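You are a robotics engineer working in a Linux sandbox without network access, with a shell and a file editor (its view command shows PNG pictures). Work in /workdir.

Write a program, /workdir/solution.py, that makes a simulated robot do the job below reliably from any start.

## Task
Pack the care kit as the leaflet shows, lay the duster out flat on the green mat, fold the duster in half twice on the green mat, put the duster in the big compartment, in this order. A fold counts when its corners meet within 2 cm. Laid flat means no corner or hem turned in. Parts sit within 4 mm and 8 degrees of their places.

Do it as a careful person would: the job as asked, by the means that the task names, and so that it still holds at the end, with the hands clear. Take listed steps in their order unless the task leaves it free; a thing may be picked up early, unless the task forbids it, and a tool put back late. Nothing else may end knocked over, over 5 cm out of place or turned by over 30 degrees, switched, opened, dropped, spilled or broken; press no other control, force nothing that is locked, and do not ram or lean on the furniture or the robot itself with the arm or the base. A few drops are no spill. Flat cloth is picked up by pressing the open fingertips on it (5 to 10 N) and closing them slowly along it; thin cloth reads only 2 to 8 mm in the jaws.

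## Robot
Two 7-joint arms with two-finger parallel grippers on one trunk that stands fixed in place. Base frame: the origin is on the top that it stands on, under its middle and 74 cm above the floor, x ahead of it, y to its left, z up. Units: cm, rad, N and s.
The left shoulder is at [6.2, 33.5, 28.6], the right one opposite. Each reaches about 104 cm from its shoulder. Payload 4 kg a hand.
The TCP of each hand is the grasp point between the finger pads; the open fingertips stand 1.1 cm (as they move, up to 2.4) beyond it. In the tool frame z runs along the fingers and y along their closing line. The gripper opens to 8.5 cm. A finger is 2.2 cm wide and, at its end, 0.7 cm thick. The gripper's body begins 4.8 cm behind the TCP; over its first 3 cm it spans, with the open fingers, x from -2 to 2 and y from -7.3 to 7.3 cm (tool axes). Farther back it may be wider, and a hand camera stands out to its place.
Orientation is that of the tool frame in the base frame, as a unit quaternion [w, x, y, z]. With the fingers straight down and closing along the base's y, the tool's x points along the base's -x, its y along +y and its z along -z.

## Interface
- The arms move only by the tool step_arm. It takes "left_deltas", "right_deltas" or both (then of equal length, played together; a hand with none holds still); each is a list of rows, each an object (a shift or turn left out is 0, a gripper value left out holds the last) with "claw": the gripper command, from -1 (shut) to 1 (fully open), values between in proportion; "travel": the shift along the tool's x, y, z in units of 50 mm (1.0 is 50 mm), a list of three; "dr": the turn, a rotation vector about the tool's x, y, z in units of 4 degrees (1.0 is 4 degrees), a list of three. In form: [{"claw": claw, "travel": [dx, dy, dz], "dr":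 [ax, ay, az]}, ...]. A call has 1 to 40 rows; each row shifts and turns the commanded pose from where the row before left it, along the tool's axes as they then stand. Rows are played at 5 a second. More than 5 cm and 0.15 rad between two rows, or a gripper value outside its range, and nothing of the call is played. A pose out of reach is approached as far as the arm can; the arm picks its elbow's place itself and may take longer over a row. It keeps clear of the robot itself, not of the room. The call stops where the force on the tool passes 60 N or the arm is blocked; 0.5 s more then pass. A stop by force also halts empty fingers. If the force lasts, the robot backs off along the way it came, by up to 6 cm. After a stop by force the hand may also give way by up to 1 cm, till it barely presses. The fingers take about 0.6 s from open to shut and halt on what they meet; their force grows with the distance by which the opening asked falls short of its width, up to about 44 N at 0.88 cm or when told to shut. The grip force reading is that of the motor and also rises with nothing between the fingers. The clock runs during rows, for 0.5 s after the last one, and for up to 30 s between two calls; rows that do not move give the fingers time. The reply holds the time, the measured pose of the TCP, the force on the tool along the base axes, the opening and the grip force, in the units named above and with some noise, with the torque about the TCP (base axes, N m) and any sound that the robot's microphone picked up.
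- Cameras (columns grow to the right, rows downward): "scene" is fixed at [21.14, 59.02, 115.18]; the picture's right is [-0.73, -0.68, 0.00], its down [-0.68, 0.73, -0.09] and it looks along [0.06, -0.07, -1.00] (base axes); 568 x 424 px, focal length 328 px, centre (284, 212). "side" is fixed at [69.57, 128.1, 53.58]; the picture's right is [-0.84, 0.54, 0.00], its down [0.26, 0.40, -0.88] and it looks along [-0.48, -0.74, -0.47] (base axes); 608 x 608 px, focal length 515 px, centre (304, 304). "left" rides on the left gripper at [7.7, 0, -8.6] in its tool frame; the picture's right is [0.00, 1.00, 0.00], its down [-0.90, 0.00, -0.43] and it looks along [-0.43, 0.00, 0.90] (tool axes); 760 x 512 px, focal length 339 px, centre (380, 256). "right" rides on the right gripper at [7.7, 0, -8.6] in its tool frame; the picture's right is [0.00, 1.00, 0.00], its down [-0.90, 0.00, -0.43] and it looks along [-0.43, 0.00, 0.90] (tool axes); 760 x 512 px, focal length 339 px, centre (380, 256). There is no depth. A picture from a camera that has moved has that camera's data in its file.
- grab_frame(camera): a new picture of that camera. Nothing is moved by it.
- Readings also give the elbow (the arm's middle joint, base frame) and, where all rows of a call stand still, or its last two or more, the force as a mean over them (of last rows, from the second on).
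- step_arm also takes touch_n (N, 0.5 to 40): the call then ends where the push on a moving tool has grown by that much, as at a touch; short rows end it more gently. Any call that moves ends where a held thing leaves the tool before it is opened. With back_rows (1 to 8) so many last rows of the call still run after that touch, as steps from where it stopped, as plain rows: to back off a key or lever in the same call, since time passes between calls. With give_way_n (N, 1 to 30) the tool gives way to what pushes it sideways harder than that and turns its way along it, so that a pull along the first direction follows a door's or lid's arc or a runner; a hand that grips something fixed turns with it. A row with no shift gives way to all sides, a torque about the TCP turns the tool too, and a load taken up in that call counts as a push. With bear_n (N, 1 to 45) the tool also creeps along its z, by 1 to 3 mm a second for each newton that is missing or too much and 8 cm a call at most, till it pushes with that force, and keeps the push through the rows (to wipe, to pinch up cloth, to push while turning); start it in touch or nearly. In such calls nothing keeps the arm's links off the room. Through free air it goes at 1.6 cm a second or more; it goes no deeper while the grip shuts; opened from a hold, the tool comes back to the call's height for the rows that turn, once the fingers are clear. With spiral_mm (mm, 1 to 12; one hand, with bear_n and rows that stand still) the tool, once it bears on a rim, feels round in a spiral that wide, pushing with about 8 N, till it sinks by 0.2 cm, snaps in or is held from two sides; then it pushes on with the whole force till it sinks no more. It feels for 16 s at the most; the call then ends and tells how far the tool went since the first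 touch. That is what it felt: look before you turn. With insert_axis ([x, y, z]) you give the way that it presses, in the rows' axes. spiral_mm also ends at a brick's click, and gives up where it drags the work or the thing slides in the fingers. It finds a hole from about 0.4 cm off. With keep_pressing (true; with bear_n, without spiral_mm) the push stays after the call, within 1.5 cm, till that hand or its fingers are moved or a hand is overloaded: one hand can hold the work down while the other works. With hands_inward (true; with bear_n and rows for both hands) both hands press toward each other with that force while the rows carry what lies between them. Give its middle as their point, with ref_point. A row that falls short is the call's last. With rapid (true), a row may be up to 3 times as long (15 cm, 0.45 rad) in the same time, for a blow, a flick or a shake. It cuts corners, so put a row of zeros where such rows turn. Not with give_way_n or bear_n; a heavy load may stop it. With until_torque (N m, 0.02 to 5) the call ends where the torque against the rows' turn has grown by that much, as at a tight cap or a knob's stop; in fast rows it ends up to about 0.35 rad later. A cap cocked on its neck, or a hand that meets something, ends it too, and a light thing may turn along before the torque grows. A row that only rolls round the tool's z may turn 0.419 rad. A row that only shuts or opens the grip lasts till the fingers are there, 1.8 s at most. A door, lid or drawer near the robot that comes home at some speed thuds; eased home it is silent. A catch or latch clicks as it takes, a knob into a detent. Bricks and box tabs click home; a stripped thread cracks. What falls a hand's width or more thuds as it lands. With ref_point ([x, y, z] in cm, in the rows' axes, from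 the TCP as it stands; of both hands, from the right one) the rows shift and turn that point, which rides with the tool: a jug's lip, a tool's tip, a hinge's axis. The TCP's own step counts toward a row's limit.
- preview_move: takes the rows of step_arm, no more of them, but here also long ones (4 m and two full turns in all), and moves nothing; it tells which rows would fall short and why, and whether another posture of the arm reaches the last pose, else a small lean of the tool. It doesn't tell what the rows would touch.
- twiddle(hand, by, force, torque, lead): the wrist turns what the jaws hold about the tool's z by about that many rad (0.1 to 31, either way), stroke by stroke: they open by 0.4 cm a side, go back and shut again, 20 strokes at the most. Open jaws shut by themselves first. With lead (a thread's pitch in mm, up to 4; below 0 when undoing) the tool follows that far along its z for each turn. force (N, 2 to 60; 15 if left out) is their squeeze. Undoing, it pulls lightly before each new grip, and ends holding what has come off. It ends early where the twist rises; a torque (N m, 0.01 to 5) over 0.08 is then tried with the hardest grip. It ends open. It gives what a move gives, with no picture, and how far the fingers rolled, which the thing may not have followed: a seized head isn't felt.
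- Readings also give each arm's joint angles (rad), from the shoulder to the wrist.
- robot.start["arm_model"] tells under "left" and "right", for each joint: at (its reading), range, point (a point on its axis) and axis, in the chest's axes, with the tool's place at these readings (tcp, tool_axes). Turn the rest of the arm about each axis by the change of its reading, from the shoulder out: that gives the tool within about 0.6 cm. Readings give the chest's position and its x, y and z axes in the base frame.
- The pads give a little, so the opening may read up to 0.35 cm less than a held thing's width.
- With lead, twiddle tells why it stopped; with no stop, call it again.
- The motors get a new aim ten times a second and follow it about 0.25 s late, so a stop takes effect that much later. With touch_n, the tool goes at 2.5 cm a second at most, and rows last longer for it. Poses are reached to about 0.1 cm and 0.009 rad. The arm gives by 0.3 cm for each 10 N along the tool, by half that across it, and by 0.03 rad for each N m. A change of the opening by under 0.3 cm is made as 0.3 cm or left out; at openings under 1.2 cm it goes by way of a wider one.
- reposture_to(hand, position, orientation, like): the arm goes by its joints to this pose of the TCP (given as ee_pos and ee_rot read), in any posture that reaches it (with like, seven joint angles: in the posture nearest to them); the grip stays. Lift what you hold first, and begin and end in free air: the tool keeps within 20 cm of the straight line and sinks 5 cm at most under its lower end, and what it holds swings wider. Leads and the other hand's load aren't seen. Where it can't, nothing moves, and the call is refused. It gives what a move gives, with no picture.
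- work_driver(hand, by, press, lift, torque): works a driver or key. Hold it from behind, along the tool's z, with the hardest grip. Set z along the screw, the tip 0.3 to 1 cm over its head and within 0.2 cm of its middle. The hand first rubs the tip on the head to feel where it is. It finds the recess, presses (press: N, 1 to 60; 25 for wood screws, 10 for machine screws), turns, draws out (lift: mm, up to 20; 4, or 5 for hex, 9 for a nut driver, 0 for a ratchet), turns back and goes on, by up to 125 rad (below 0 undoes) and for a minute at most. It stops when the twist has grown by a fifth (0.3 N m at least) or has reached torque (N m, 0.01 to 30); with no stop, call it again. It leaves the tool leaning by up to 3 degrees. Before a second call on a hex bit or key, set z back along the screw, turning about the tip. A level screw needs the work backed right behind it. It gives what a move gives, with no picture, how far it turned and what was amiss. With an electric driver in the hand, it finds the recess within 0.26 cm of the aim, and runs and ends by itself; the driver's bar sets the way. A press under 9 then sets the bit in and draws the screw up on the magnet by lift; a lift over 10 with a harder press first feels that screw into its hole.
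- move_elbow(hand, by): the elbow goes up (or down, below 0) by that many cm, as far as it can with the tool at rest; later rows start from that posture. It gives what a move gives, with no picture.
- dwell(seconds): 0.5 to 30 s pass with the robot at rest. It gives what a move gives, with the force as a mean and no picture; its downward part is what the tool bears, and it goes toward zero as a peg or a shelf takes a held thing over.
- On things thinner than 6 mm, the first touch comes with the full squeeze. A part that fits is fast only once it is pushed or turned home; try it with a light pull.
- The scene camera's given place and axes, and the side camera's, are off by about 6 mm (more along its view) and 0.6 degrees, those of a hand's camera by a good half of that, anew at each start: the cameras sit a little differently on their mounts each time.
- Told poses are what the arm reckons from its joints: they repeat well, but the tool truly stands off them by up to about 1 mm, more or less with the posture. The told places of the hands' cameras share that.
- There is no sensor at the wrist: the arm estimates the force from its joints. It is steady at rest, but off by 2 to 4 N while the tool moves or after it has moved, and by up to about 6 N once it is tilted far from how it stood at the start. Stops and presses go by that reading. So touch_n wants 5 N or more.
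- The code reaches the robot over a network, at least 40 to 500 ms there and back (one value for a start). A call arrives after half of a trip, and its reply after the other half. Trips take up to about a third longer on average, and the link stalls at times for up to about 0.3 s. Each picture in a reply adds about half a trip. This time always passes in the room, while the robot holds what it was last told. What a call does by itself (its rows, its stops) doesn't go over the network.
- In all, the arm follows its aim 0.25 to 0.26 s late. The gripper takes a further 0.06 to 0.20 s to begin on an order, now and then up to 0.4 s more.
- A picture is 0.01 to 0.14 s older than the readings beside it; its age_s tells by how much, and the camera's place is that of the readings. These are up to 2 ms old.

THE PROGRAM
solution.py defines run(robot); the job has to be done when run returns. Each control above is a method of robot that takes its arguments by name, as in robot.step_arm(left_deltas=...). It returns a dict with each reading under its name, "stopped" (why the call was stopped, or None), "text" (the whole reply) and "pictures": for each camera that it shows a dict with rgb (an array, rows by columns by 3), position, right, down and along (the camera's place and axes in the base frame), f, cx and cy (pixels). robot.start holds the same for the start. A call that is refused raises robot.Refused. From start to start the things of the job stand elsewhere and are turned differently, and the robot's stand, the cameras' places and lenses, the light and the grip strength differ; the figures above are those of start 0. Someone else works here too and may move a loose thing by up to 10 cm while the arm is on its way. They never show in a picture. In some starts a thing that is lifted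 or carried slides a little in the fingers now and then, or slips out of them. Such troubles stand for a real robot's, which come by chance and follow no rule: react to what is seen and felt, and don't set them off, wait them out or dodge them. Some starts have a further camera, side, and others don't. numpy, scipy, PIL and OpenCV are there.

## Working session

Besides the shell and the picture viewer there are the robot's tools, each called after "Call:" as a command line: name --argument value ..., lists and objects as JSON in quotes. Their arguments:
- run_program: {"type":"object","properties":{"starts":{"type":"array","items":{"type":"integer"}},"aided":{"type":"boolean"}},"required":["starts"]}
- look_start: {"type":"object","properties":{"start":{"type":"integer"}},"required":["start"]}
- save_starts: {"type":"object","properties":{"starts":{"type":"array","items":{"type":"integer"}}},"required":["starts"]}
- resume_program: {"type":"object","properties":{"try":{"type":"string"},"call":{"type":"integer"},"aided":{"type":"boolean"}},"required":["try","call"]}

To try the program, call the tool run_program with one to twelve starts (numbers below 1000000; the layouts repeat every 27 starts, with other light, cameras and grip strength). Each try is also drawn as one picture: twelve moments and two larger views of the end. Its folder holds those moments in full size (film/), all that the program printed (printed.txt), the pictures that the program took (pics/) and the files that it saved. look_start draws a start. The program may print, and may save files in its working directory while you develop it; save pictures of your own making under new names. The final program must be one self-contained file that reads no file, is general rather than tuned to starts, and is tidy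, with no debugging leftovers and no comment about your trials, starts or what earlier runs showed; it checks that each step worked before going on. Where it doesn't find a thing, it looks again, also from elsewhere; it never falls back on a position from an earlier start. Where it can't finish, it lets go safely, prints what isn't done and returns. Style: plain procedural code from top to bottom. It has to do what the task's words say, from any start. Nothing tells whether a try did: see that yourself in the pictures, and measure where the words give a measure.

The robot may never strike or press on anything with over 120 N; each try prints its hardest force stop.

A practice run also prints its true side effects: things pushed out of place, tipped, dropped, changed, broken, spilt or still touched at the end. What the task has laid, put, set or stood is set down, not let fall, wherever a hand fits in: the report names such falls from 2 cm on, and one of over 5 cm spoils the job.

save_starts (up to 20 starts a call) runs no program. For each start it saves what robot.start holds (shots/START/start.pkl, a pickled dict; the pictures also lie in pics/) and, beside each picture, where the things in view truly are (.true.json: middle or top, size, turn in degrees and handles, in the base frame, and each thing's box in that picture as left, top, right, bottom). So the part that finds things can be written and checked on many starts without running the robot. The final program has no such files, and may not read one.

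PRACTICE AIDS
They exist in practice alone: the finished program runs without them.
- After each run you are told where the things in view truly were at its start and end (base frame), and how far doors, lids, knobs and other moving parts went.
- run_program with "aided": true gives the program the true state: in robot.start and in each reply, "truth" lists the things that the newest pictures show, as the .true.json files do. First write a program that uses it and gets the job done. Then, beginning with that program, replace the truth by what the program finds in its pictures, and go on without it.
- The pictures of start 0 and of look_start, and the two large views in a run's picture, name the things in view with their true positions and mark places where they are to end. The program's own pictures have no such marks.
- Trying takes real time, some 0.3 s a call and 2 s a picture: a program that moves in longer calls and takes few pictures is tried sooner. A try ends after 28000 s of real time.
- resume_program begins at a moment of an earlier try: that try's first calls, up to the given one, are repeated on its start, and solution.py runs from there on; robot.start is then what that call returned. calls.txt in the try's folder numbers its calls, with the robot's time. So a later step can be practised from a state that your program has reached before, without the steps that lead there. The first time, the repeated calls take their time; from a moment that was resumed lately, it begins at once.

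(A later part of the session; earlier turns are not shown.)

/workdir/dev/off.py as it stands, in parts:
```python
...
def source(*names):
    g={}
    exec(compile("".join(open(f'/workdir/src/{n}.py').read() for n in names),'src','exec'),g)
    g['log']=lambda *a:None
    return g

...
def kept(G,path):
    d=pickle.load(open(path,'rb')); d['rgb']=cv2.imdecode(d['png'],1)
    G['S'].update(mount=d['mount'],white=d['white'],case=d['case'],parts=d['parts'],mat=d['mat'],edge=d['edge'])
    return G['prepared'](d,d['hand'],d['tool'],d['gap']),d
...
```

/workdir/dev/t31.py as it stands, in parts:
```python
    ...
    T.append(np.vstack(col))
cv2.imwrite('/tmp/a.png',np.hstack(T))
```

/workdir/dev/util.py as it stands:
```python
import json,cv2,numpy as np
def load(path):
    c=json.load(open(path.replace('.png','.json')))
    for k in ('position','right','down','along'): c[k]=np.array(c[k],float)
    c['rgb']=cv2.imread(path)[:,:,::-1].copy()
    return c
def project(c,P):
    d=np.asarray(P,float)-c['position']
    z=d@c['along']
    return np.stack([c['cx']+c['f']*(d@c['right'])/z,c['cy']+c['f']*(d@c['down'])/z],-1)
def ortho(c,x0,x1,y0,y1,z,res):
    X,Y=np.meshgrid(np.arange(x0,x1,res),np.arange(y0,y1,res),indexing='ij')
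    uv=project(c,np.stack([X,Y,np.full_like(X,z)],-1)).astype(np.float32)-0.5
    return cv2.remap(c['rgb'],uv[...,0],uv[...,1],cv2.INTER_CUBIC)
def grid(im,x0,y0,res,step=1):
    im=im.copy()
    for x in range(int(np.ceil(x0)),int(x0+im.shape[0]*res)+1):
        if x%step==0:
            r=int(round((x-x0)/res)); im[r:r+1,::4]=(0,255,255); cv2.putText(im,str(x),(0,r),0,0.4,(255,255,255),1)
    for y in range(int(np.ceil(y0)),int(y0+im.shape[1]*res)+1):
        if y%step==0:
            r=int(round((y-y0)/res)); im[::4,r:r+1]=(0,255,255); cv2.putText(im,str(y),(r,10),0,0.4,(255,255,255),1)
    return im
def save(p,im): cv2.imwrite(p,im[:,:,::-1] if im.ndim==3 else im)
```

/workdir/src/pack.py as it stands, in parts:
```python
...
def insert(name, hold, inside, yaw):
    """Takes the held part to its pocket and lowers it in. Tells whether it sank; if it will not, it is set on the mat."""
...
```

```bash
cd /workdir; cat src/kit.py; ls dev; cat dev/full.py dev/build.sh; cat dev/packets.py
```

```text
# ---------------------------------------------------------------- the case and the parts
# A place is a 4 x 4 matrix. The case's x runs from the tray to the big compartment; a part's origin is the middle of its foot.
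# A size is (length, width) for a rectangle and (diameter,) for a circle. A solid is (colour, middle, size, foot z, top z).
# A hold is the point between the fingertips, the hand's yaw on the part, the part's width there and the least height of the tips
# in the case. A part fits its pocket in so many ways, with this turn; a round one has none. Its rests are how it can lie.
CASE_SIZE, RIM_Z, TRAY_Z, FLOOR_Z, DIVIDER_X = np.array([33.0, 20.0]), 2.6, 1.8, 0.6, -3.25
COMPARTMENT = np.array([6.5, 0.0])
RESTS = {"upright": (0, 0, 0), "toppled": (0, np.pi / 2, 0), "on its side": (np.pi / 2, 0, 0), "flipped": (np.pi, 0, 0)}
ROUND = dict(turn=0, ways=0, rests=("upright", "toppled"))
PARTS = {
    "fret eraser": dict(pocket=(-6.95, -2.05), hole=(4.55, 2.55), height=2.8, turn=0, ways=2, rests=("upright", "toppled", "on its side"),
                        holds=[((0, 0, 1.4), 0, 2.4, 2.0), ((0, 0, 1.65), np.pi / 2, 4.4, 2.7)],
                        solids=[("green", (0, 0), (4.32, 2.32), 0.06, 2.74)]),
    "string winder": dict(pocket=(-6.55, 5.35), hole=(4.95, 6.95), height=2.2, turn=-np.pi / 2, ways=1, patch=(1.3, -0.85),
                          rests=("upright", "on its side", "flipped"),
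                          holds=[((1.89, -1.4, 1.0), 0, 1.9, 2.0), ((1.57, -1.4, 1.0), np.pi / 2, 3.6, 2.0)],
                          entry=[(0.3, 1.7, -0.12), (0.3, 0.75, -0.12), (-0.1, 0.72, -0.12), (-0.05, 0.3, -0.06)],
                          solids=[("blue", (1.89, -1.4), (2.86, 1.79), 0.18, 2.1), ("blue", (0.17, 0.03), (0.72, 4.24), 0.27, 2.1),
                                  ("black", (-1.79, 1.53), (2.89, 1.44), 0.31, 1.99)]),
    "steel slide": dict(ROUND, pocket=(-6.95, -7.05), hole=(2.55,), height=5.5, holds=[((0, 0, 3.0), 0, 2.4, 2.7)],
                        solids=[("bore", (0, 0), (1.88,), 5.5, 5.5), (None, (0, 0), (2.4,), 0, 5.5)], lying=[("steel", (0, 0), (2.0,), 0, 5.5)]),
    "pick tin": dict(ROUND, pocket=(-12.95, 6.45), hole=(4.75,), height=3.0, holds=[((0, 0, 1.7), 0, 4.65, 2.7)],
                     rests=("upright", "toppled", "flipped"), solids=[("red", (0, 0), (4.6,), 2.15, 2.97), (None, (0, 0), (4.5,), 0, 2.15)]),
    "cleaner bottle": dict(ROUND, pocket=(-12.95, -7.15), hole=(3.35,), height=8.5, holds=[((0, 0, 3.7), 0, 3.2, 2.7)],
                           solids=[("blue", (0, 0), (1.86,), 7.05, 8.45), ("blue", (0, 0), (3.2,), 1.6, 5.4),
                                   (None, (0, 0), (3.1,), 5.6, 6.2), (None, (0, 0), (3.1,), 0, 1.6)]),
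    "lemon oil bottle": dict(ROUND, pocket=(-12.95, -2.75), hole=(2.75,), height=7.5, holds=[((0, 0, 2.9), 0, 2.6, 2.7)],
                             solids=[("lemon", (0, 0), (2.56,), 0.08, 5.2), (None, (0, 0), (2.1,), 5.3, 5.9), ("black", (0, 0), (1.8,), 6.0, 7.45)]),
    "string wax stick": dict(ROUND, pocket=(-12.95, 1.35), hole=(2.15,), height=6.4, holds=[((0, 0, 3.5), 0, 2.0, 2.7)],
                             solids=[("purple", (0, 0), (1.93,), 0.08, 6.34)]),
}


def border(middle, size, z, count=24):
    """Points around a circle or a rectangle at the height z, counter-clockwise."""
    around = heading(np.pi / 4 + np.arange(count) * 2 * np.pi / count).T
    if len(size) == 2:
        around /= np.abs(around).max(1, keepdims=True)
    return np.c_[middle + around * size / 2, np.full(count, z)]


def corners_of(solid, sunk=0):
    _, middle, size, foot, top = solid
    return np.vstack([border(middle, size, z, 24 if len(size) == 1 else 4) for z in (max(foot, sunk), top)])


def outward(along):
    """Normals of an outline that runs clockwise on the screen."""
    return along[:, ::-1] * [1, -1] / (np.linalg.norm(along, axis=1, keepdims=True) + 1e-9)


def fit_case(views, case, calibrate=False):
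    """Fits the pockets' rims: the case's place, the left camera's error and the share that was matched."""
    rims = [border(part["pocket"], part["hole"], TRAY_Z, 32) for part in PARTS.values()]
    points = np.vstack([(r + np.roll(r, 1, 0)) / 2 for r in rims])
    along = np.vstack([np.roll(r, 1, 0) - r for r in rims])

    def pixels(numbers, view, points):
        return project(mounted(view, numbers[3:]) if calibrate else view, carried(flat_place(numbers, 0, numbers[2]), points))

    def outlines(numbers):
        return [(v, points, outward(pixels(numbers, v, points + along / 10) - pixels(numbers, v, points)), None) for v in views]

    start = np.r_[case[:2, 3], bearing(case[:, 0]), [0] * 6 * calibrate]
    spread = np.r_[1, 1, 0.02, [0.4, 0.4, 0.4, 0.007, 0.007, 0.007] * calibrate]
    numbers, share = edge_fit(outlines, pixels, start, spread, (14, 7, 4, 2) if calibrate else (8, 3, 2))
    return flat_place(numbers, 0, numbers[2]), numbers[3:], share


def search_case(view):
    """The rough place of the case, from the pattern of the tray's pockets, or None."""
    cell, corner = 0.3, view["at"][:2] - 45
    cork = np.nan_to_num(from_above(view, view["img"][..., 0] - view["img"][..., 2], corner, (90, 90), TRAY_Z, cell))
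    middle = np.mean([p["pocket"] for p in PARTS.values()], axis=0)
    best = (0.45, None)
    for yaw in np.radians(np.arange(0, 360, 4)):
        pattern, used = np.ones((81, 81), np.float32), np.zeros((81, 81), np.float32)
        shapes = [(used, 1, (-9.6, 0), (12.4, 18.6))] + [(pattern, 0, p["pocket"], p["hole"]) for p in PARTS.values()]
        for canvas, value, at, size in shapes:
            ring = carried(flat_place((0, 0), 0, yaw), border(at - middle, size, 0))
            cv2.fillPoly(canvas, [np.int32(ring[:, 1::-1] / cell + 40.5)], value)
        pattern = (pattern - pattern[used > 0].mean()) * used
        match = cv2.matchTemplate(cork, pattern / np.sum(pattern ** 2), cv2.TM_CCORR) / 0.2
        if match.max() > best[0]:
            spot = corner + cell * (np.array(np.unravel_index(match.argmax(), match.shape)) + 40)
            best = match.max(), flat_place(spot, 0, yaw) @ flat_place(-middle, 0, 0)
    S["match"] = best[0]  # DEV
    return best[1]


def pocket_place(name):
    return S["case"] @ flat_place(PARTS[name]["pocket"], FLOOR_Z, PARTS[name]["turn"])


def ground_at(point):
    """The height of what lies under the point: the tray, the big compartment's floor or the table."""
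    x, y, _ = carried(np.linalg.inv(S["case"]), point)
    return 0 if np.any(np.abs([x, y]) > CASE_SIZE / 2) else TRAY_Z if x < DIVIDER_X else FLOOR_Z


def upright(place):
    return place[2, 2] > 0.85


def solids_of(name, standing):
    """The part's solids; the slide, a mirror, looks different when it lies."""
    return PARTS[name]["solids"] if standing else PARTS[name].get("lying", PARTS[name]["solids"])


def lowest(name, place):
    return min(carried(place, corners_of(solid))[:, 2].min() for solid in PARTS[name]["solids"])


def silhouettes(name, place, views):
    """For each view and coloured solid of the part: points of its free outline, their normals in the picture and its colour."""
    solids, out = solids_of(name, upright(place)), []
    sunk = TRAY_Z - place[2, 3] if "case" in S and np.linalg.norm((place - pocket_place(name))[:3, 3]) < 0.8 else 0
    corners = [corners_of(solid, sunk) for solid in solids]
    for view in views:
        flat = [project(view, carried(place, c)).astype(np.float32) for c in corners]
        hulls = [cv2.convexHull(uv, returnPoints=False).ravel() for uv in flat]
        for i, (colour, _, _, _, top) in enumerate(solids):
            if colour is None:
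                continue
            hull = np.r_[hulls[i], hulls[i][0]]
            sides = np.diff(flat[i][hull], axis=0)
            run = np.r_[0, np.cumsum(np.linalg.norm(sides, axis=1) + 1e-6)]
            at = (np.arange(32) + 0.5) * run[-1] / 32
            points = np.column_stack([np.interp(at, run, c) for c in corners[i][hull].T])
            normal = outward(sides[np.searchsorted(run, at) - 1])
            outside = project(view, carried(place, points)) + 1.5 * normal
            free = np.ones(32, bool)
            for k, solid in enumerate(solids):
                if k != i and (solid[4] > top or solid[0] == colour and solid[4] == top or not upright(place)):
                    ring = flat[k][hulls[k]]
                    free &= np.any(np.sum((outside[:, None] - ring) * outward(np.roll(ring, -1, 0) - ring), axis=2) > 0, axis=1)
            if free.any():
                out.append((view, points[free], normal[free], colour))
    return out


def fit_part(name, place, views, spread, reach=10):
    """Fits the part's outline, shifting and turning it along the base's axes by about the spread: its place and the matched share."""
    def moved(numbers):
        change = place_of(numbers)
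        change[:3, 3] += place[:3, 3] - change[:3, :3] @ place[:3, 3]
        return change @ place

    numbers, share = edge_fit(lambda n: silhouettes(name, moved(n), views), lambda n, view, points: project(view, carried(moved(n), points)),
                              np.zeros(6), np.maximum(spread, 1e-4), (reach, 4, 2))
    return moved(numbers), share


def likeness(name, place, views, slack=0.2):
    """How well the part's colours fill its outlines at this place and stop there, from -1 to 1."""
    marks = [[]]
    for view, points, normal, colour in silhouettes(name, place, views):
        uv = project(view, carried(place, points))
        margin = max(3.2, slack * view["f"] / np.linalg.norm(place[:3, 3] - view["at"]))
        if colour == "bore":
            inner, ring, outer = [sample(view["img"], uv + k * margin * normal)[:, 2] for k in (-1, 0.5, 1.5)]
            marks.append(np.clip(3 - 4 * inner / (np.fmax(ring, outer) + 1e-3), 0, 1) * np.clip(ring * 5, 0, 1))
        else:
            marks.append(sample(mask_of(view, colour), uv - margin * normal) - sample(mask_of(view, colour), uv + margin * normal))
    marks = np.concatenate(marks)
    return np.nansum(marks) / (np.isfinite(marks).sum() + 8)


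def patches_of(solid, view):
    """The middles of the patches in the view that have the solid's colour and about its size."""
    colour, _, size, foot, top = solid
    _, _, boxes, centres = cv2.connectedComponentsWithStats(np.uint8(mask_of(view, colour) > 0))
    spots = on_plane(view, centres[1:], (foot + top) / 2) - view["at"]
    seen = boxes[1:, 4] * (spots @ view["R"][:, 2] / view["f"]) ** 2 / (size[0] * size[-1])
    return centres[1:][(seen > 0.3) & (seen < 8) & (np.linalg.norm(spots, axis=1) < 70)]


def crossings(patches):
    """The points over the table at which the lines of sight to patches in different views meet."""
    heights, points = np.arange(0.5, 9.5, 0.25)[:, None], []
    for (one, uv), (another, other_uv) in itertools.combinations(patches, 2):
        if one is not another:
            rays = on_plane(one, uv, heights), on_plane(another, other_uv, heights)
            gaps = np.linalg.norm(rays[0] - rays[1], axis=1)
            point = np.mean(rays, axis=0)[gaps.argmin()]
            if gaps.min() < 1.2 and all(np.linalg.norm(point - known) > 0.6 for known in points):
                points.append(point)
    return points


def middle_of(name, place):
    return carried(place, (0, 0, PARTS[name]["height"] / 2))


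def doubt(name, place, rest):
    """How much better than usual a part has to match here: off the table, behind the case by the leaflet, or where it was missed."""
    middle = middle_of(name, place)
    missed = sum(np.linalg.norm(middle - spot) < 1.7 for spot in S["missed"])
    dark_spot = solids_of(name, upright(place))[0][0] == "bore"
    return {None: 0, "upright": 0.05}.get(rest, 0.08) + 0.15 * (dark_spot + missed + int(middle[0] < S["case"][0, 3] - 24))


def search_part(name, views, fallen):
    """The part's place, or None. It is taken to stand on the table unless it may have fallen, and near where it was if that is known."""
    part, best = PARTS[name], (0.4, None)
    taken = [middle_of(n, place) for n, place in S["parts"].items() if n != name]
    for rest in (None,) + (part["rests"] if fallen else ()):
        solid = solids_of(name, rest in (None, "upright"))[0]
        level = (solid[3] + solid[4]) / 2
        patches = [(view, uv) for view in views for uv in patches_of(solid, view)]
        points = crossings(patches) if rest else [on_plane(view, uv, level) for view, uv in patches]
        points = [point for point in points if name not in S["parts"] or np.linalg.norm((point - S["parts"][name][:3, 3])[:2]) < 13]
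        yaws = np.arange(0, 2 * np.pi, np.pi / 12) if part["ways"] or rest == "toppled" else [0]
        lie = place_of([0, 0, 0, *RESTS[rest or "upright"]]) @ flat_place(np.negative(part.get("patch", (0, 0))), -level, 0)
        seeds = [flat_place(point, point[2], yaw) @ lie for point in points for yaw in yaws]
        seeds = [s for s in seeds if lowest(name, s) < 4 and all(np.linalg.norm(middle_of(name, s) - spot) > 1.7 for spot in taken)]
        spread = [1, 1, 1, 0.2, 0.2, 0.3] if rest else [1, 1, 0, 0, 0, 0.3 * bool(part["ways"])]
        for seed in sorted(seeds, key=lambda seed: -likeness(name, seed, views, 0.4))[:5]:
            place = fit_part(name, seed, views, spread, 14)[0]
            mark = likeness(name, place, views) - doubt(name, place, rest)
            log("cand", name, rest, mark, off_truth(name, place)) if fallen else None  # DEV
            if mark > best[0] and -0.8 < lowest(name, place) < ground_at(middle_of(name, place)) + 2.2:
                best = mark, place
    S["share"] = best[0]  # DEV
    return best[1]
b2.py
b3.sh
bench.py
build.sh
cloth_old.py
cloth_v2.py
cloth_v3.py
cloth_v4.py
cloth_v5.py
cloth_v6.py
col.py
common.py
e1.py
e10.py
e11.py
e12.py
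e13.py
e14.py
e15.py
e16.py
e17.py
e18.py
e19.py
e2.py
e20.py
e21.py
e22.py
e23.py
e24.py
e25.py
e26.py
e27.py
e28.py
e29.py
e3.py
e30.py
e4.py
e5.py
e6.py
e7.py
e8.py
e9.py
ed.py
final.py
fit_parts.py
fit_tray.py
flaps.py
flats.py
folds.py
full.py
last.sh
lays.py
lg.sh
mock.py
mont.py
motion_old.py
off.py
packets.py
packsum.py
pin.py
spans.py
sum.py
t1.py
t10.py
t11.py
t12.py
t13.py
t14.py
t15.py
t16.py
t17.py
t18.py
t19.py
t2.py
t20.py
t21.py
t22.py
t23.py
t24.py
t3.py
t30.py
t31.py
t4.py
t5.py
t6.py
t7.py
t8.py
t9.py
top.py
util.py
v14.py
v17.py
vm.py
vs.py
LIMIT=1300
#!/bin/bash
# usage: build.sh experiment.py
cd /workdir; (for f in head motion see kit pack cloth main; do cat src/$f.py; echo; done; cat dev/common.py "$@") > solution.py; python3 -c "import solution"
"""packets.py RUN...: corners of strips and packets, by layer from the bottom"""
import sys,glob,re,numpy as np
np.set_printoptions(suppress=True,linewidth=220,precision=1)
num=lambda s:[float(x) for x in re.findall(r'-?\d+\.\d+',s)]
for r in sys.argv[1:]:
  for d in sorted(glob.glob(f'/workdir/runs/{r}_*')):
    try: L=open(d+'/log.txt').read().split('\n')
    except: continue
    for i,l in enumerate(L):
        if re.search(r'ROUND \d+ fold2',l):
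            c=np.array(num([x for x in L[:i] if 'SEEN' in x][-1])[-12:]).reshape(4,3)
            o=np.argsort(c[:,0]); near=o[:2][np.argsort(c[o[:2],2])]; far=o[2:][np.argsort(c[o[2:],2])]; o=np.r_[near,far[::-1]]
            print(d.split('/')[-1],l.split('ROUND')[1],'strip',c[o].tolist())
            n=0
            for x in L[i+1:]:
                if 'HOLD' in x: print('     ',x.split('HOLD')[1][:90])
                if 'DUSTER' in x and ('held' in x or 'put' in x or 'scooped' in x) or 'SEEN' in x:
                    e=np.array(num(x)[-12:] if 'SEEN' in x else num(x.split('DUSTER')[1])[:12]).reshape(4,3)[o]
                    D=np.linalg.norm(e[:,None,:2]-e[:,:2],axis=2).max()
                    print('     ',x.split('] ')[1][:12],'max %.1f'%D,(e[1:,:2]-e[0,:2]).round(1).tolist(),'z',e[:,2]); n+='SEEN' in x
                if 'ROUND' in x and 'put' not in x or n>3: break
```

```bash
cd /workdir; cat dev/common.py; python3 dev/packets.py 069 070 071; grep -h "HOLD corners" runs/0[67]*/log.txt | awk '{print $0}' | cut -c1-140 | head -70
```

```text
import time
T0=time.time(); TR={}
def fmt(a):
    if isinstance(a,dict): return "{"+", ".join(f"{k}: {fmt(v)}" for k,v in a.items())+"}"
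    if isinstance(a,(list,tuple,np.ndarray)): return "["+" ".join(fmt(v) for v in a)+"]"
    if isinstance(a,(float,np.floating)): return f"{a:.2f}"
    return str(a)
def log(*a):
    with open("log.txt","a") as f: f.write(f"[{S.get('calls',0)} t{S['reply'].get('clock',0):.0f} r{time.time()-T0:.0f}] "+" ".join(fmt(x) for x in a)+"\n")
def truth(name):
    return TR.get(name)
def dus(tag=""):
    d=truth("duster")
    if d: log("DUSTER",tag, d["own_corners"], d["lies_open"], "top", d["top_z"])
    return d
class Counted:
    def __init__(s,r): s.r=r; s.start=r.start; s.Refused=r.Refused; TR.update({t['name']:t for t in r.start.get('truth',[])})
    def __getattr__(s,n):
        f=getattr(s.r,n)
        def g(*a,**k):
            S["calls"]=S.get("calls",0)+1
            r=f(*a,**k)
            for t in r.get("truth",[]): TR[t["name"]]=t
            return r
        return g
def snap(cam):
    return S["robot"].grab_frame(camera=cam)["pictures"][cam]
def show(name,ring,tips=(),chosen=None):
    import pickle
    S["nshow"]=S.get("nshow",0)+1; log("ROUND",S["nshow"],name)
    corner=np.array([0,S["mat"][1]-46]); c=0.2
    a,b=[from_above(v,v["img"],corner,(48,68),0.4,c) for v in S["last views"]]
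    im=np.clip(np.nan_to_num(np.where(np.isnan(a),b,a),nan=.3)*190,0,255).astype(np.uint8)[:,:,::-1].copy()
    f=lambda p:tuple(int(round(x)) for x in ((np.array(p[:2])-corner)/c)[::-1])
    d=truth("duster")
    if ring is not None: cv2.polylines(im,[np.int32([f(p) for p in ring])],True,(255,255,255),1)
    if d:
        for i,p in enumerate(d["own_corners"]): cv2.putText(im,str(i),(f(p)[0]-4,f(p)[1]+4),0,0.4,(255,0,0),2)
    for t in tips: cv2.line(im,f(t["at"]),f(t["at"]-2*t["way"]),(0,0,0),1)
    for h,t in (chosen or {}).items(): cv2.circle(im,f(t["at"]),8,(0,0,255) if h=="right" else (255,255,0),2)
    if name in HANDS and "spot" in S: q=S["spot"]; w=heading(q[3]+np.pi/2)*1.8; cv2.line(im,f(tips_of(q)[:2]-w),f(tips_of(q)[:2]+w),(0,255,0),2)
    cv2.putText(im,f"{S['nshow']} {name} {d and d['lies_open']}",(3,235),0,0.45,(255,255,255),1)
    cv2.imwrite(f"v{S['nshow']:02d}.png",im)
    with open("states.pkl","ab") as fh: pickle.dump(dict(n=S["nshow"],name=name,ring=ring,truth=d,chosen=chosen,k=S.get("nkeep"),left_at=S.get("creased"),call=S.get("calls")),fh)
def layout(robot):
    xs=[(1.6,77.1),(-5.5,83.9),(-3.2,95.6),(2.7,84.4),(12.6,87.4),(5.5,88.9),(30.4,88.5),(3.8,83.5),(13.5,88.6),(-13.5,83.5),(39.5,96.8),(9.3,88.3),(-8.9,90.9),(27.9,90.8),(12.9,91.8),(14.9,93.3),(21.3,96.2),(-9.0,88.7),(22.6,87.5),(16.6,86.4),(26.5,93.3),(6.6,95.7),(2.7,75.5),(14.5,95.4),(10.0,87.7),(40.3,96.0),(21.8,96.0)]
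    return int(np.argmin(np.linalg.norm(np.array(xs)-truth("cleaner bottle")["centre"][:2],axis=1)))
def remarks():
    return " | ".join(t for t in S["reply"]["text"].split("\n") if t.split(":")[0] not in S["robot"].start and "joints allow" not in t)[:400]
def off_truth(name,place):
    t=truth(name)
    if t is None or place is None: return None
    return middle_of(name,place)-t["centre"], round(wrap(np.degrees(bearing(place[:,0]))-t["yaw"],90),1) if PARTS[name]["ways"] else "", "tilt %d/%s"%(np.degrees(np.arccos(min(1,place[2,2]))),t.get("tilt"))
def keep(shot,hand):
    import pickle,inspect
    S["nkeep"]=S.get("nkeep",0)+1
    d={k:v for k,v in shot.items() if k!="rgb"}
    d.update(png=cv2.imencode(".png",shot["rgb"])[1],hand=hand,tool=tool_place(measured(hand)),gap=opening(hand),truth=dict(TR),mount=dict(S["mount"]),white=dict(S["white"]),case=S.get("case"),parts=dict(S.get("parts",{})),by=[f.function for f in inspect.stack()[2:5]],inside=S.get("inside"),mat=S.get("mat"),edge=S.get("edge"))
    pickle.dump(d,open(f"k{S['nkeep']:03d}.pkl","wb"))
def trace(x):
    import pickle
    with open("trace.pkl","ab") as f: pickle.dump((S.get("calls"),x),f)
def true_corners(): return np.array(truth("duster")["own_corners"])
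def rel(tag):
    if truth("duster"): c=true_corners(); log("HOLD",tag,{h:(opening(h),np.sort(np.linalg.norm(c-tips_of(measured(h)),axis=1))[:2]) for h in HANDS})
def seen(ring,folds,taken):
    d=truth("duster")
    if d:
        c=true_corners(); log("SEEN",folds,int(taken),"open",d["lies_open"],"top",d["top_z"],"dist",distance.pdist(c[:,:2]),"z",c[:,2],"mid",c.mean(0)[:2]-S["mat"],c)
    if S["reply"]["clock"]>S.get("limit",1e9): show("end",ring); raise Unfinished("dev limit")
def corner_views(c,spine):
    if spine==0: view_from(c+(3,-1), 17, -np.pi); log("CORNER VIEW mat",S["nkeep"],c)
    else: view_from(c+(2,-1), 16, -np.pi/2); log("CORNER VIEW case",S["nkeep"],c)
069_start136  6 fold2 strip [[14.8, 42.0, 0.3], [15.8, 42.5, 0.7], [40.7, 42.2, -3.7], [41.7, 42.4, -4.0]]
       corners {left: [0.37 [1.17 1.82]], right: [0.37 [11.08 11.69]]}
      DUSTER held  max 4.3 [[1.3, 0.4], [4.2, -0.8], [3.6, -0.2]] z [0.3 0.7 2.5 3. ]
      SEEN 2 0 ope max 2.6 [[1.2, 0.4], [2.6, -0.4], [1.3, 0.2]] z [0.3 0.7 2.2 2.2]
      DUSTER scoop max 2.7 [[1.1, 0.3], [2.7, -0.5], [1.2, 0.1]] z [0.3 0.7 2.2 2.2]
       scooped {left: [0.78 [12.04 13.62]], right: [2.15 [63.74 64.64]]}
      DUSTER put [ max 4.2 [[-0.3, 1.0], [-0.2, 4.2], [0.0, 1.3]] z [0.7 1.1 2.7 2.6]
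      SEEN 2 0 ope max 4.2 [[-0.3, 1.0], [-0.2, 4.2], [0.0, 1.3]] z [0.7 1.1 2.7 2.6]
069_start143  15 fold2 strip [[18.0, 41.9, 0.3], [18.5, 42.1, 0.3], [47.6, 42.2, -1.1], [47.3, 42.3, -1.1]]
       corners {left: [0.36 [2.25 2.64]], right: [0.29 [12.17 12.34]]}
      DUSTER held  max 0.4 [[0.3, 0.2], [0.3, 0.2], [0.2, 0.1]] z [0.3 0.3 3.2 3.2]
      SEEN 2 0 ope max 1.3 [[0.2, 0.3], [-0.9, -0.3], [-0.6, 0.0]] z [0.3 0.3 1.  1.2]
      DUSTER scoop max 1.3 [[0.2, 0.3], [-0.9, -0.3], [-0.5, 0.0]] z [0.3 0.3 0.8 1.1]
       scooped {left: [1.13 [13.73 13.74]], right: [2.16 [64.22 64.33]]}
      DUSTER put [ max 1.9 [[-0.1, 0.2], [0.3, -0.6], [0.4, 1.3]] z [0.7 0.7 1.4 1.7]
      SEEN 2 0 ope max 1.8 [[-0.2, 0.2], [0.3, -0.6], [0.4, 1.2]] z [0.7 0.7 1.4 1.7]
069_start143  23 fold2 strip [[18.7, 42.5, 0.6], [18.4, 42.4, 0.7], [47.4, 43.5, -0.1], [45.5, 40.7, -2.6]]
       corners {left: [0.19 [2.15 3.35]], right: [0.29 [9.87 12.68]]}
      DUSTER held  max 14.9 [[-0.3, -0.1], [-0.3, 0.0], [9.5, -11.2]] z [0.7 0.7 3.  1.3]
      SEEN 2 0 ope max 15.6 [[-0.5, 0.0], [-1.5, -0.1], [9.4, -11.2]] z [0.4 0.4 1.1 1.4]
      DUSTER scoop max 15.7 [[-0.5, 0.0], [-1.6, -0.2], [9.8, -11.0]] z [0.3 0.3 0.7 1.8]
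       scooped {left: [0.43 [4.31 13.91]], right: [2.21 [52.75 64.90]]}
      DUSTER put [ max 15.6 [[0.1, -0.4], [0.3, -1.0], [11.7, 9.7]] z [0.9 1.  1.2 2.5]
      SEEN 2 0 ope max 15.6 [[0.1, -0.4], [0.3, -1.0], [11.7, 9.7]] z [0.9 1.  1.2 2.1]
069_start147  24 fold2 strip [[15.6, 47.2, 0.4], [14.9, 47.0, 0.8], [43.0, 47.6, -1.5], [40.9, 46.4, -3.0]]
       corners {left: [0.35 [0.96 3.09]], right: [0.32 [9.63 12.27]]}
      DUSTER held  max 4.0 [[-0.5, -0.1], [0.9, 0.1], [2.4, -2.8]] z [0.6 1.  3.6 1.6]
      SEEN 2 0 ope max 3.0 [[-0.4, -0.2], [-0.1, 0.0], [1.8, -2.3]] z [0.3 0.9 1.1 2.8]
      DUSTER scoop max 3.3 [[-0.5, -0.2], [-0.1, 0.0], [2.2, -2.1]] z [0.3 0.9 1.1 2.8]
       scooped {left: [1.07 [11.06 13.95]], right: [2.23 [66.97 69.84]]}
      DUSTER put [ max 4.0 [[0.1, -0.2], [0.1, 0.1], [1.4, 3.6]] z [0.8 1.4 1.6 3.2]
      SEEN 2 0 ope max 4.0 [[0.1, -0.2], [0.1, 0.1], [1.4, 3.6]] z [0.8 1.4 1.6 3.2]
069_start155  6 fold2 strip [[18.1, 42.3, 0.3], [17.8, 42.2, 0.4], [46.8, 42.0, -0.9], [47.0, 42.2, -1.7]]
       corners {left: [0.30 [2.27 2.34]], right: [0.22 [12.14 12.23]]}
      DUSTER held  max 1.2 [[-0.4, -0.1], [0.6, -0.8], [-0.3, -0.9]] z [0.3 0.4 3.  3.3]
      SEEN 2 0 ope max 1.3 [[-0.4, -0.2], [-0.7, -1.0], [-1.0, -0.8]] z [0.3 0.4 1.1 1.3]
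      DUSTER scoop max 1.1 [[-0.4, -0.2], [-0.7, -0.9], [-0.8, -0.7]] z [0.3 0.4 1.1 1.3]
       scooped {left: [0.89 [14.18 14.33]], right: [2.26 [64.02 64.17]]}
      DUSTER put [ max 0.9 [[0.1, 0.0], [0.8, -0.1], [0.3, 0.7]] z [0.7 0.9 1.5 1.8]
      SEEN 2 0 ope max 0.9 [[0.1, 0.0], [0.8, -0.1], [0.3, 0.7]] z [0.7 0.9 1.5 1.8]
070_start136  4 fold2 strip [[13.9, 42.3, 0.9], [12.8, 42.3, 1.0], [41.5, 42.3, -1.3], [42.0, 41.9, -2.3]]
       corners {left: [0.30 [1.83 2.25]], right: [0.30 [11.78 12.28]]}
      DUSTER held  max 1.5 [[-1.0, 0.0], [-0.3, 0.1], [-1.4, -0.5]] z [0.8 0.9 2.9 2.9]
      SEEN 2 0 ope max 1.7 [[-1.0, -0.1], [-1.1, 0.1], [-1.7, -0.4]] z [0.3 0.5 0.8 0.9]
      DUSTER scoop max 1.6 [[-0.9, 0.0], [-1.1, 0.1], [-1.6, -0.2]] z [0.3 0.5 0.8 0.8]
       scooped {left: [0.37 [13.70 14.45]], right: [2.15 [66.28 66.39]]}
      DUSTER put [ max 0.4 [[0.0, -0.3], [-0.1, -0.2], [-0.2, 0.1]] z [0.9 1.1 1.4 1.5]
      SEEN 2 0 ope max 0.4 [[0.0, -0.3], [-0.1, -0.2], [-0.2, 0.1]] z [0.9 1.1 1.4 1.5]
071_start163  11 fold2 strip [[15.0, 41.0, 0.3], [13.0, 42.1, 0.6], [41.9, 42.2, -1.1], [42.4, 42.1, -2.1]]
       corners {left: [0.29 [2.37 2.73]], right: [0.29 [11.66 12.23]]}
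      DUSTER held  max 2.6 [[-2.0, 1.2], [-1.2, 1.2], [-2.5, 0.6]] z [0.3 0.6 3.3 3.4]
      SEEN 2 0 ope max 3.1 [[-2.0, 1.3], [-2.6, 1.2], [-2.9, 1.0]] z [0.3 0.4 0.6 0.6]
      DUSTER scoop max 3.3 [[-2.1, 1.2], [-2.7, 1.1], [-3.1, 1.0]] z [0.3 0.4 0.5 0.5]
       scooped {left: [0.55 [11.88 14.29]], right: [2.24 [64.52 66.15]]}
      DUSTER put [ max 0.5 [[0.0, -0.4], [0.0, -0.5], [-0.2, 0.0]] z [0.7 1.  1.4 1.4]
      SEEN 2 0 ope max 0.5 [[0.0, -0.5], [0.0, -0.5], [-0.2, 0.0]] z [0.7 1.  1.4 1.4]
071_start164  7 fold2 strip [[13.2, 47.1, 0.3], [14.1, 47.3, 0.4], [40.8, 46.2, -1.5], [42.7, 47.2, -1.8]]
       corners {left: [0.29 [0.99 2.28]], right: [0.29 [10.91 12.01]]}
      SEEN 2 0 ope max 1.9 [[0.7, 0.1], [1.1, -0.7], [-0.2, 0.7]] z [0.3 0.5 1.7 0.6]
      DUSTER scoop max 1.9 [[0.7, 0.1], [0.9, -0.7], [-0.4, 0.7]] z [0.3 0.5 1.7 0.7]
       scooped {left: [0.40 [12.83 13.40]], right: [2.95 [69.21 70.33]]}
      DUSTER put [ max 2.2 [[0.0, 0.4], [1.0, 1.6], [-0.2, -0.2]] z [0.7 0.9 2.1 1.2]
      SEEN 2 0 ope max 2.2 [[0.0, 0.4], [1.0, 1.6], [-0.2, -0.3]] z [0.7 0.9 2.1 1.3]
071_start181  8 fold2 strip [[18.4, 42.2, 0.3], [18.6, 42.3, 0.4], [47.7, 42.1, -0.8], [46.6, 42.2, -2.4]]
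       corners {left: [0.23 [2.54 2.59]], right: [0.23 [12.10 12.11]]}
      SEEN 2 0 ope max 29.3 [[0.2, 0.1], [29.3, 0.0], [28.2, 0.1]] z [ 0.3  0.4 -0.9 -2.2]
071_start181  9 fold2 strip [[18.4, 42.2, 0.3], [18.6, 42.3, 0.4], [47.7, 42.2, -0.9], [46.6, 42.3, -2.2]]
       corners {left: [0.27 [2.64 2.69]], right: [0.27 [11.91 11.98]]}
      DUSTER held  max 1.8 [[0.2, 0.1], [1.8, 0.4], [1.3, 0.2]] z [0.3 0.4 3.4 3.6]
      SEEN 2 0 ope max 0.7 [[0.1, 0.1], [0.5, -0.1], [0.6, 0.3]] z [0.3 0.4 0.7 1.2]
[290 t634 r1371] HOLD corners {left: [0.29 [1.41 11.62]], right: [0.16 [1.36 14.40]]}
[338 t761 r1560] HOLD corners {left: [0.00 [8.58 22.12]], right: [0.23 [1.60 25.89]]}
[382 t873 r1700] HOLD corners {left: [0.13 [12.78 16.34]], right: [0.00 [11.19 19.14]]}
[247 t492 r991] HOLD corners {left: [0.00 [7.22 11.68]], right: [0.20 [1.45 8.57]]}
[325 t691 r1365] HOLD corners {left: [0.00 [5.87 18.67]], right: [0.00 [7.94 12.78]]}
[370 t803 r1511] HOLD corners {left: [0.00 [11.61 15.87]], right: [0.00 [7.00 13.99]]}
[238 t519 r960] HOLD corners {left: [0.00 [7.63 10.09]], right: [0.00 [8.04 9.13]]}
[238 t469 r1034] HOLD corners {left: [0.25 [2.32 10.90]], right: [0.84 [1.97 23.64]]}
[287 t594 r1210] HOLD corners {left: [0.00 [15.11 15.13]], right: [0.00 [11.47 19.06]]}
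[377 t810 r1623] HOLD corners {left: [0.00 [7.42 11.67]], right: [0.00 [7.07 9.37]]}
[330 t692 r1642] HOLD corners {left: [0.22 [2.19 16.40]], right: [0.00 [6.08 9.82]]}
[364 t771 r1751] HOLD corners {left: [0.00 [6.65 11.85]], right: [0.25 [3.04 10.61]]}
[229 t450 r919] HOLD corners {left: [0.00 [6.59 11.73]], right: [0.00 [5.32 5.67]]}
[308 t637 r1275] HOLD corners {left: [0.29 [2.95 17.97]], right: [0.00 [10.35 19.90]]}
[364 t760 r1456] HOLD corners {left: [0.00 [69.04 73.83]], right: [0.00 [72.04 72.79]]}
[165 t430 r1468] HOLD corners {left: [0.36 [0.48 11.36]], right: [0.16 [2.08 15.02]]}
[210 t555 r1727] HOLD corners {left: [0.28 [2.27 2.55]], right: [0.28 [12.46 12.60]]}
[121 t327 r875] HOLD corners {left: [0.15 [1.74 13.34]], right: [0.24 [1.92 14.63]]}
[155 t459 r1130] HOLD corners {left: [0.29 [1.72 2.30]], right: [0.20 [11.35 11.86]]}
[121 t302 r844] HOLD corners {left: [0.16 [2.16 7.59]], right: [0.19 [2.31 16.45]]}
[66 t156 r426] HOLD corners {left: [0.61 [3.24 22.04]], right: [0.24 [1.58 25.46]]}
[169 t371 r781] HOLD corners {left: [0.19 [0.89 26.60]], right: [0.16 [2.60 24.91]]}
[194 t443 r899] HOLD corners {left: [0.35 [0.94 26.51]], right: [0.19 [1.83 26.34]]}
[228 t545 r1111] HOLD corners {left: [0.29 [0.67 2.59]], right: [0.29 [9.18 11.33]]}
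[260 t626 r1958] HOLD corners {left: [0.14 [1.44 17.52]], right: [0.22 [2.50 21.27]]}
[122 t309 r945] HOLD corners {left: [0.19 [1.87 16.55]], right: [0.19 [1.76 15.51]]}
[250 t649 r1896] HOLD corners {left: [0.19 [2.42 14.31]], right: [0.00 [3.38 21.82]]}
[192 t358 r691] HOLD corners {left: [0.18 [2.12 19.92]], right: [0.15 [2.09 21.22]]}
[225 t457 r941] HOLD corners {left: [0.37 [1.17 1.82]], right: [0.37 [11.08 11.69]]}
[318 t680 r1736] HOLD corners {left: [0.22 [2.19 16.12]], right: [0.15 [2.99 18.08]]}
[355 t772 r1960] HOLD corners {left: [0.22 [2.39 18.12]], right: [0.11 [1.42 27.56]]}
[399 t875 r2210] HOLD corners {left: [0.30 [2.19 17.49]], right: [0.18 [2.13 27.08]]}
[487 t1089 r3097] HOLD corners {left: [0.15 [2.21 16.90]], right: [0.22 [1.33 14.56]]}
[290 t602 r1808] HOLD corners {left: [1.13 [2.48 21.07]], right: [0.19 [1.92 10.33]]}
[317 t683 r2020] HOLD corners {left: [1.08 [2.35 26.04]], right: [0.19 [1.93 28.05]]}
[351 t787 r2327] HOLD corners {left: [0.36 [2.25 2.64]], right: [0.29 [12.17 12.34]]}
[444 t1023 r3338] HOLD corners {left: [0.19 [2.49 25.83]], right: [0.19 [2.16 21.72]]}
[476 t1122 r3597] HOLD corners {left: [0.19 [2.15 3.35]], right: [0.29 [9.87 12.68]]}
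[401 t933 r3379] HOLD corners {left: [0.20 [1.69 14.59]], right: [0.23 [1.48 12.31]]}
[435 t1048 r3640] HOLD corners {left: [0.35 [0.96 3.09]], right: [0.32 [9.63 12.27]]}
[543 t1334 r4243] HOLD corners {left: [0.17 [2.54 15.98]], right: [0.17 [3.44 12.14]]}
[190 t331 r637] HOLD corners {left: [0.15 [2.31 21.62]], right: [0.15 [2.23 19.48]]}
[225 t440 r893] HOLD corners {left: [0.30 [2.27 2.34]], right: [0.22 [12.14 12.23]]}
[32 t463 r566] HOLD corners {left: [0.22 [1.69 26.93]], right: [0.15 [1.86 26.63]]}
[64 t557 r706] HOLD corners {left: [0.30 [1.83 2.25]], right: [0.30 [11.78 12.28]]}
[118 t335 r938] HOLD corners {left: [0.24 [1.08 7.56]], right: [0.20 [1.89 16.14]]}
[152 t453 r1166] HOLD corners {left: [0.29 [2.37 2.73]], right: [0.29 [11.66 12.23]]}
[78 t181 r502] HOLD corners {left: [0.20 [1.86 14.58]], right: [0.16 [0.77 16.48]]}
[113 t288 r680] HOLD corners {left: [0.29 [0.99 2.28]], right: [0.29 [10.91 12.01]]}
[148 t402 r1375] HOLD corners {left: [0.21 [1.51 26.72]], right: [0.21 [2.12 14.15]]}
[87 t212 r557] HOLD corners {left: [0.29 [1.99 16.72]], right: [0.00 [2.35 13.75]]}
[154 t390 r1026] HOLD corners {left: [0.26 [1.86 16.39]], right: [0.26 [2.60 11.35]]}
[181 t471 r1189] HOLD corners {left: [0.16 [2.39 22.31]], right: [0.29 [0.51 24.26]]}
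[206 t546 r1324] HOLD corners {left: [0.19 [2.52 26.66]], right: [0.19 [2.12 26.53]]}
[232 t625 r1453] HOLD corners {left: [0.19 [2.18 27.26]], right: [0.19 [1.94 26.70]]}
[121 t287 r809] HOLD corners {left: [0.25 [2.83 17.34]], right: [0.21 [2.83 6.15]]}
[270 t652 r1979] HOLD corners {left: [0.29 [2.29 16.39]], right: [0.21 [1.68 14.95]]}
[87 t218 r574] HOLD corners {left: [0.23 [1.92 16.73]], right: [0.19 [1.59 17.08]]}
[123 t333 r766] HOLD corners {left: [0.23 [2.54 2.59]], right: [0.23 [12.10 12.11]]}
[136 t369 r814] HOLD corners {left: [0.27 [2.64 2.69]], right: [0.27 [11.91 11.98]]}
[99 t227 r596] HOLD corners {left: [0.84 [2.15 16.33]], right: [0.21 [0.90 16.24]]}
[194 t459 r1283] HOLD corners {left: [0.27 [2.04 19.12]], right: [0.27 [1.84 14.81]]}
[255 t623 r1645] HOLD corners {left: [0.21 [1.90 14.70]], right: [0.21 [2.42 18.10]]}
```

```bash
cd /workdir; grep -H "CORNER VIEW" runs/07*/log.txt | cut -c1-140; cat dev/off.py
```

```text
runs/070_start136/log.txt:[97 t638 r865] CORNER VIEW 19 [18.55 63.74]
runs/070_start136/log.txt:[99 t641 r870] CORNER VIEW 20 [18.55 63.74]
runs/071_start163/log.txt:[146 t428 r1136] CORNER VIEW mat 23 [12.73 42.66]
runs/071_start163/log.txt:[164 t491 r1252] CORNER VIEW mat 26 [12.74 42.40]
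runs/071_start163/log.txt:[188 t556 r1370] CORNER VIEW case 33 [17.91 64.91]
runs/071_start164/log.txt:[107 t266 r654] CORNER VIEW mat 19 [13.68 47.31]
runs/071_start164/log.txt:[126 t334 r796] CORNER VIEW mat 22 [13.75 48.24]
runs/071_start164/log.txt:[149 t386 r923] CORNER VIEW case 29 [17.88 70.47]
runs/071_start181/log.txt:[117 t310 r740] CORNER VIEW mat 20 [18.61 42.48]
runs/071_start181/log.txt:[132 t352 r792] CORNER VIEW mat 23 [18.54 42.12]
"""offline helpers: exec the src files into one namespace"""
import sys,glob,json,pickle
sys.path.insert(0,'/workdir/dev')
import util
def source(*names):
    g={}
    exec(compile("".join(open(f'/workdir/src/{n}.py').read() for n in names),'src','exec'),g)
    g['log']=lambda *a:None
    return g

import re,numpy as np,cv2
def old_view(G,path,gap=8.5):
    s=util.load(path); R=np.column_stack([s['right'],s['down'],s['along']])
    Rt=R@np.array([[0,-.9026,-.4305],[1,0,0],[0,-.4305,.9026]]).T
    T=np.eye(4); T[:3,:3]=Rt; T[:3,3]=s['position']-Rt@[7.7,0,-8.6]
    return G['prepared'](s,'left',T,gap)
def run_mount(d):
    v=[float(x) for x in re.findall(r'-?\d+\.\d+',[l for l in open(d+'/log.txt') if 'CASE' in l][0].split('CASE')[1])]
    return np.r_[v[3:6],np.radians(v[6:9])]
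def kept(G,path):
    d=pickle.load(open(path,'rb')); d['rgb']=cv2.imdecode(d['png'],1)
    G['S'].update(mount=d['mount'],white=d['white'],case=d['case'],parts=d['parts'],mat=d['mat'],edge=d['edge'])
    return G['prepared'](d,d['hand'],d['tool'],d['gap']),d
def rgb8(v,scale=1):
    im=np.clip(np.nan_to_num(v['img'],nan=.6)*190,0,255).astype(np.uint8)
    return cv2.resize(im,None,fx=scale,fy=scale,interpolation=cv2.INTER_CUBIC)
```

```bash
cd /workdir; cat > dev/t32.py <<'E'
import sys; sys.path.insert(0,'dev')
from off import *
G=source('head','motion','see','kit','pack','cloth')
items=[a.split(':') for a in sys.argv[1:]]
tiles=[]
for run,k in items:
    v,d=kept(G,f'runs/{run}/k{int(k):03d}.pkl')
    c=np.array(d['truth']['duster']['own_corners'])
    near=c[np.argsort(np.linalg.norm(c-v['at'],axis=1))]
    o=c[np.argsort(c[:,0])[:2]].mean(0)
    corner=o[:2]-6
    m=G['from_above'](v,v['img'],corner,(12,12),o[2],0.025)
    im=np.clip(np.nan_to_num(m,nan=.3)*190,0,255).astype(np.uint8)[:,:,::-1].copy()
    for p in c:
        q=G['on_plane'](v,G['project'](v,p),o[2])[:2]
        cv2.circle(im,tuple(int(x) for x in ((q-corner)/0.025)[::-1]),2,(255,0,0),-1)
    cv2.putText(im,f'{run} {k}',(3,15),0,.5,(255,255,255),1)
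    tiles.append(im)
while len(tiles)%3: tiles.append(tiles[0]*0)
cv2.imwrite('/tmp/a.png',np.vstack([np.hstack(tiles[i:i+3]) for i in range(0,len(tiles),3)]))
E
python3 dev/t32.py 071_start163:23 071_start163:26 071_start163:33 071_start164:19 071_start164:22 071_start164:29 071_start181:20 071_start181:23 070_start136:19
```

```text
(no output)
```

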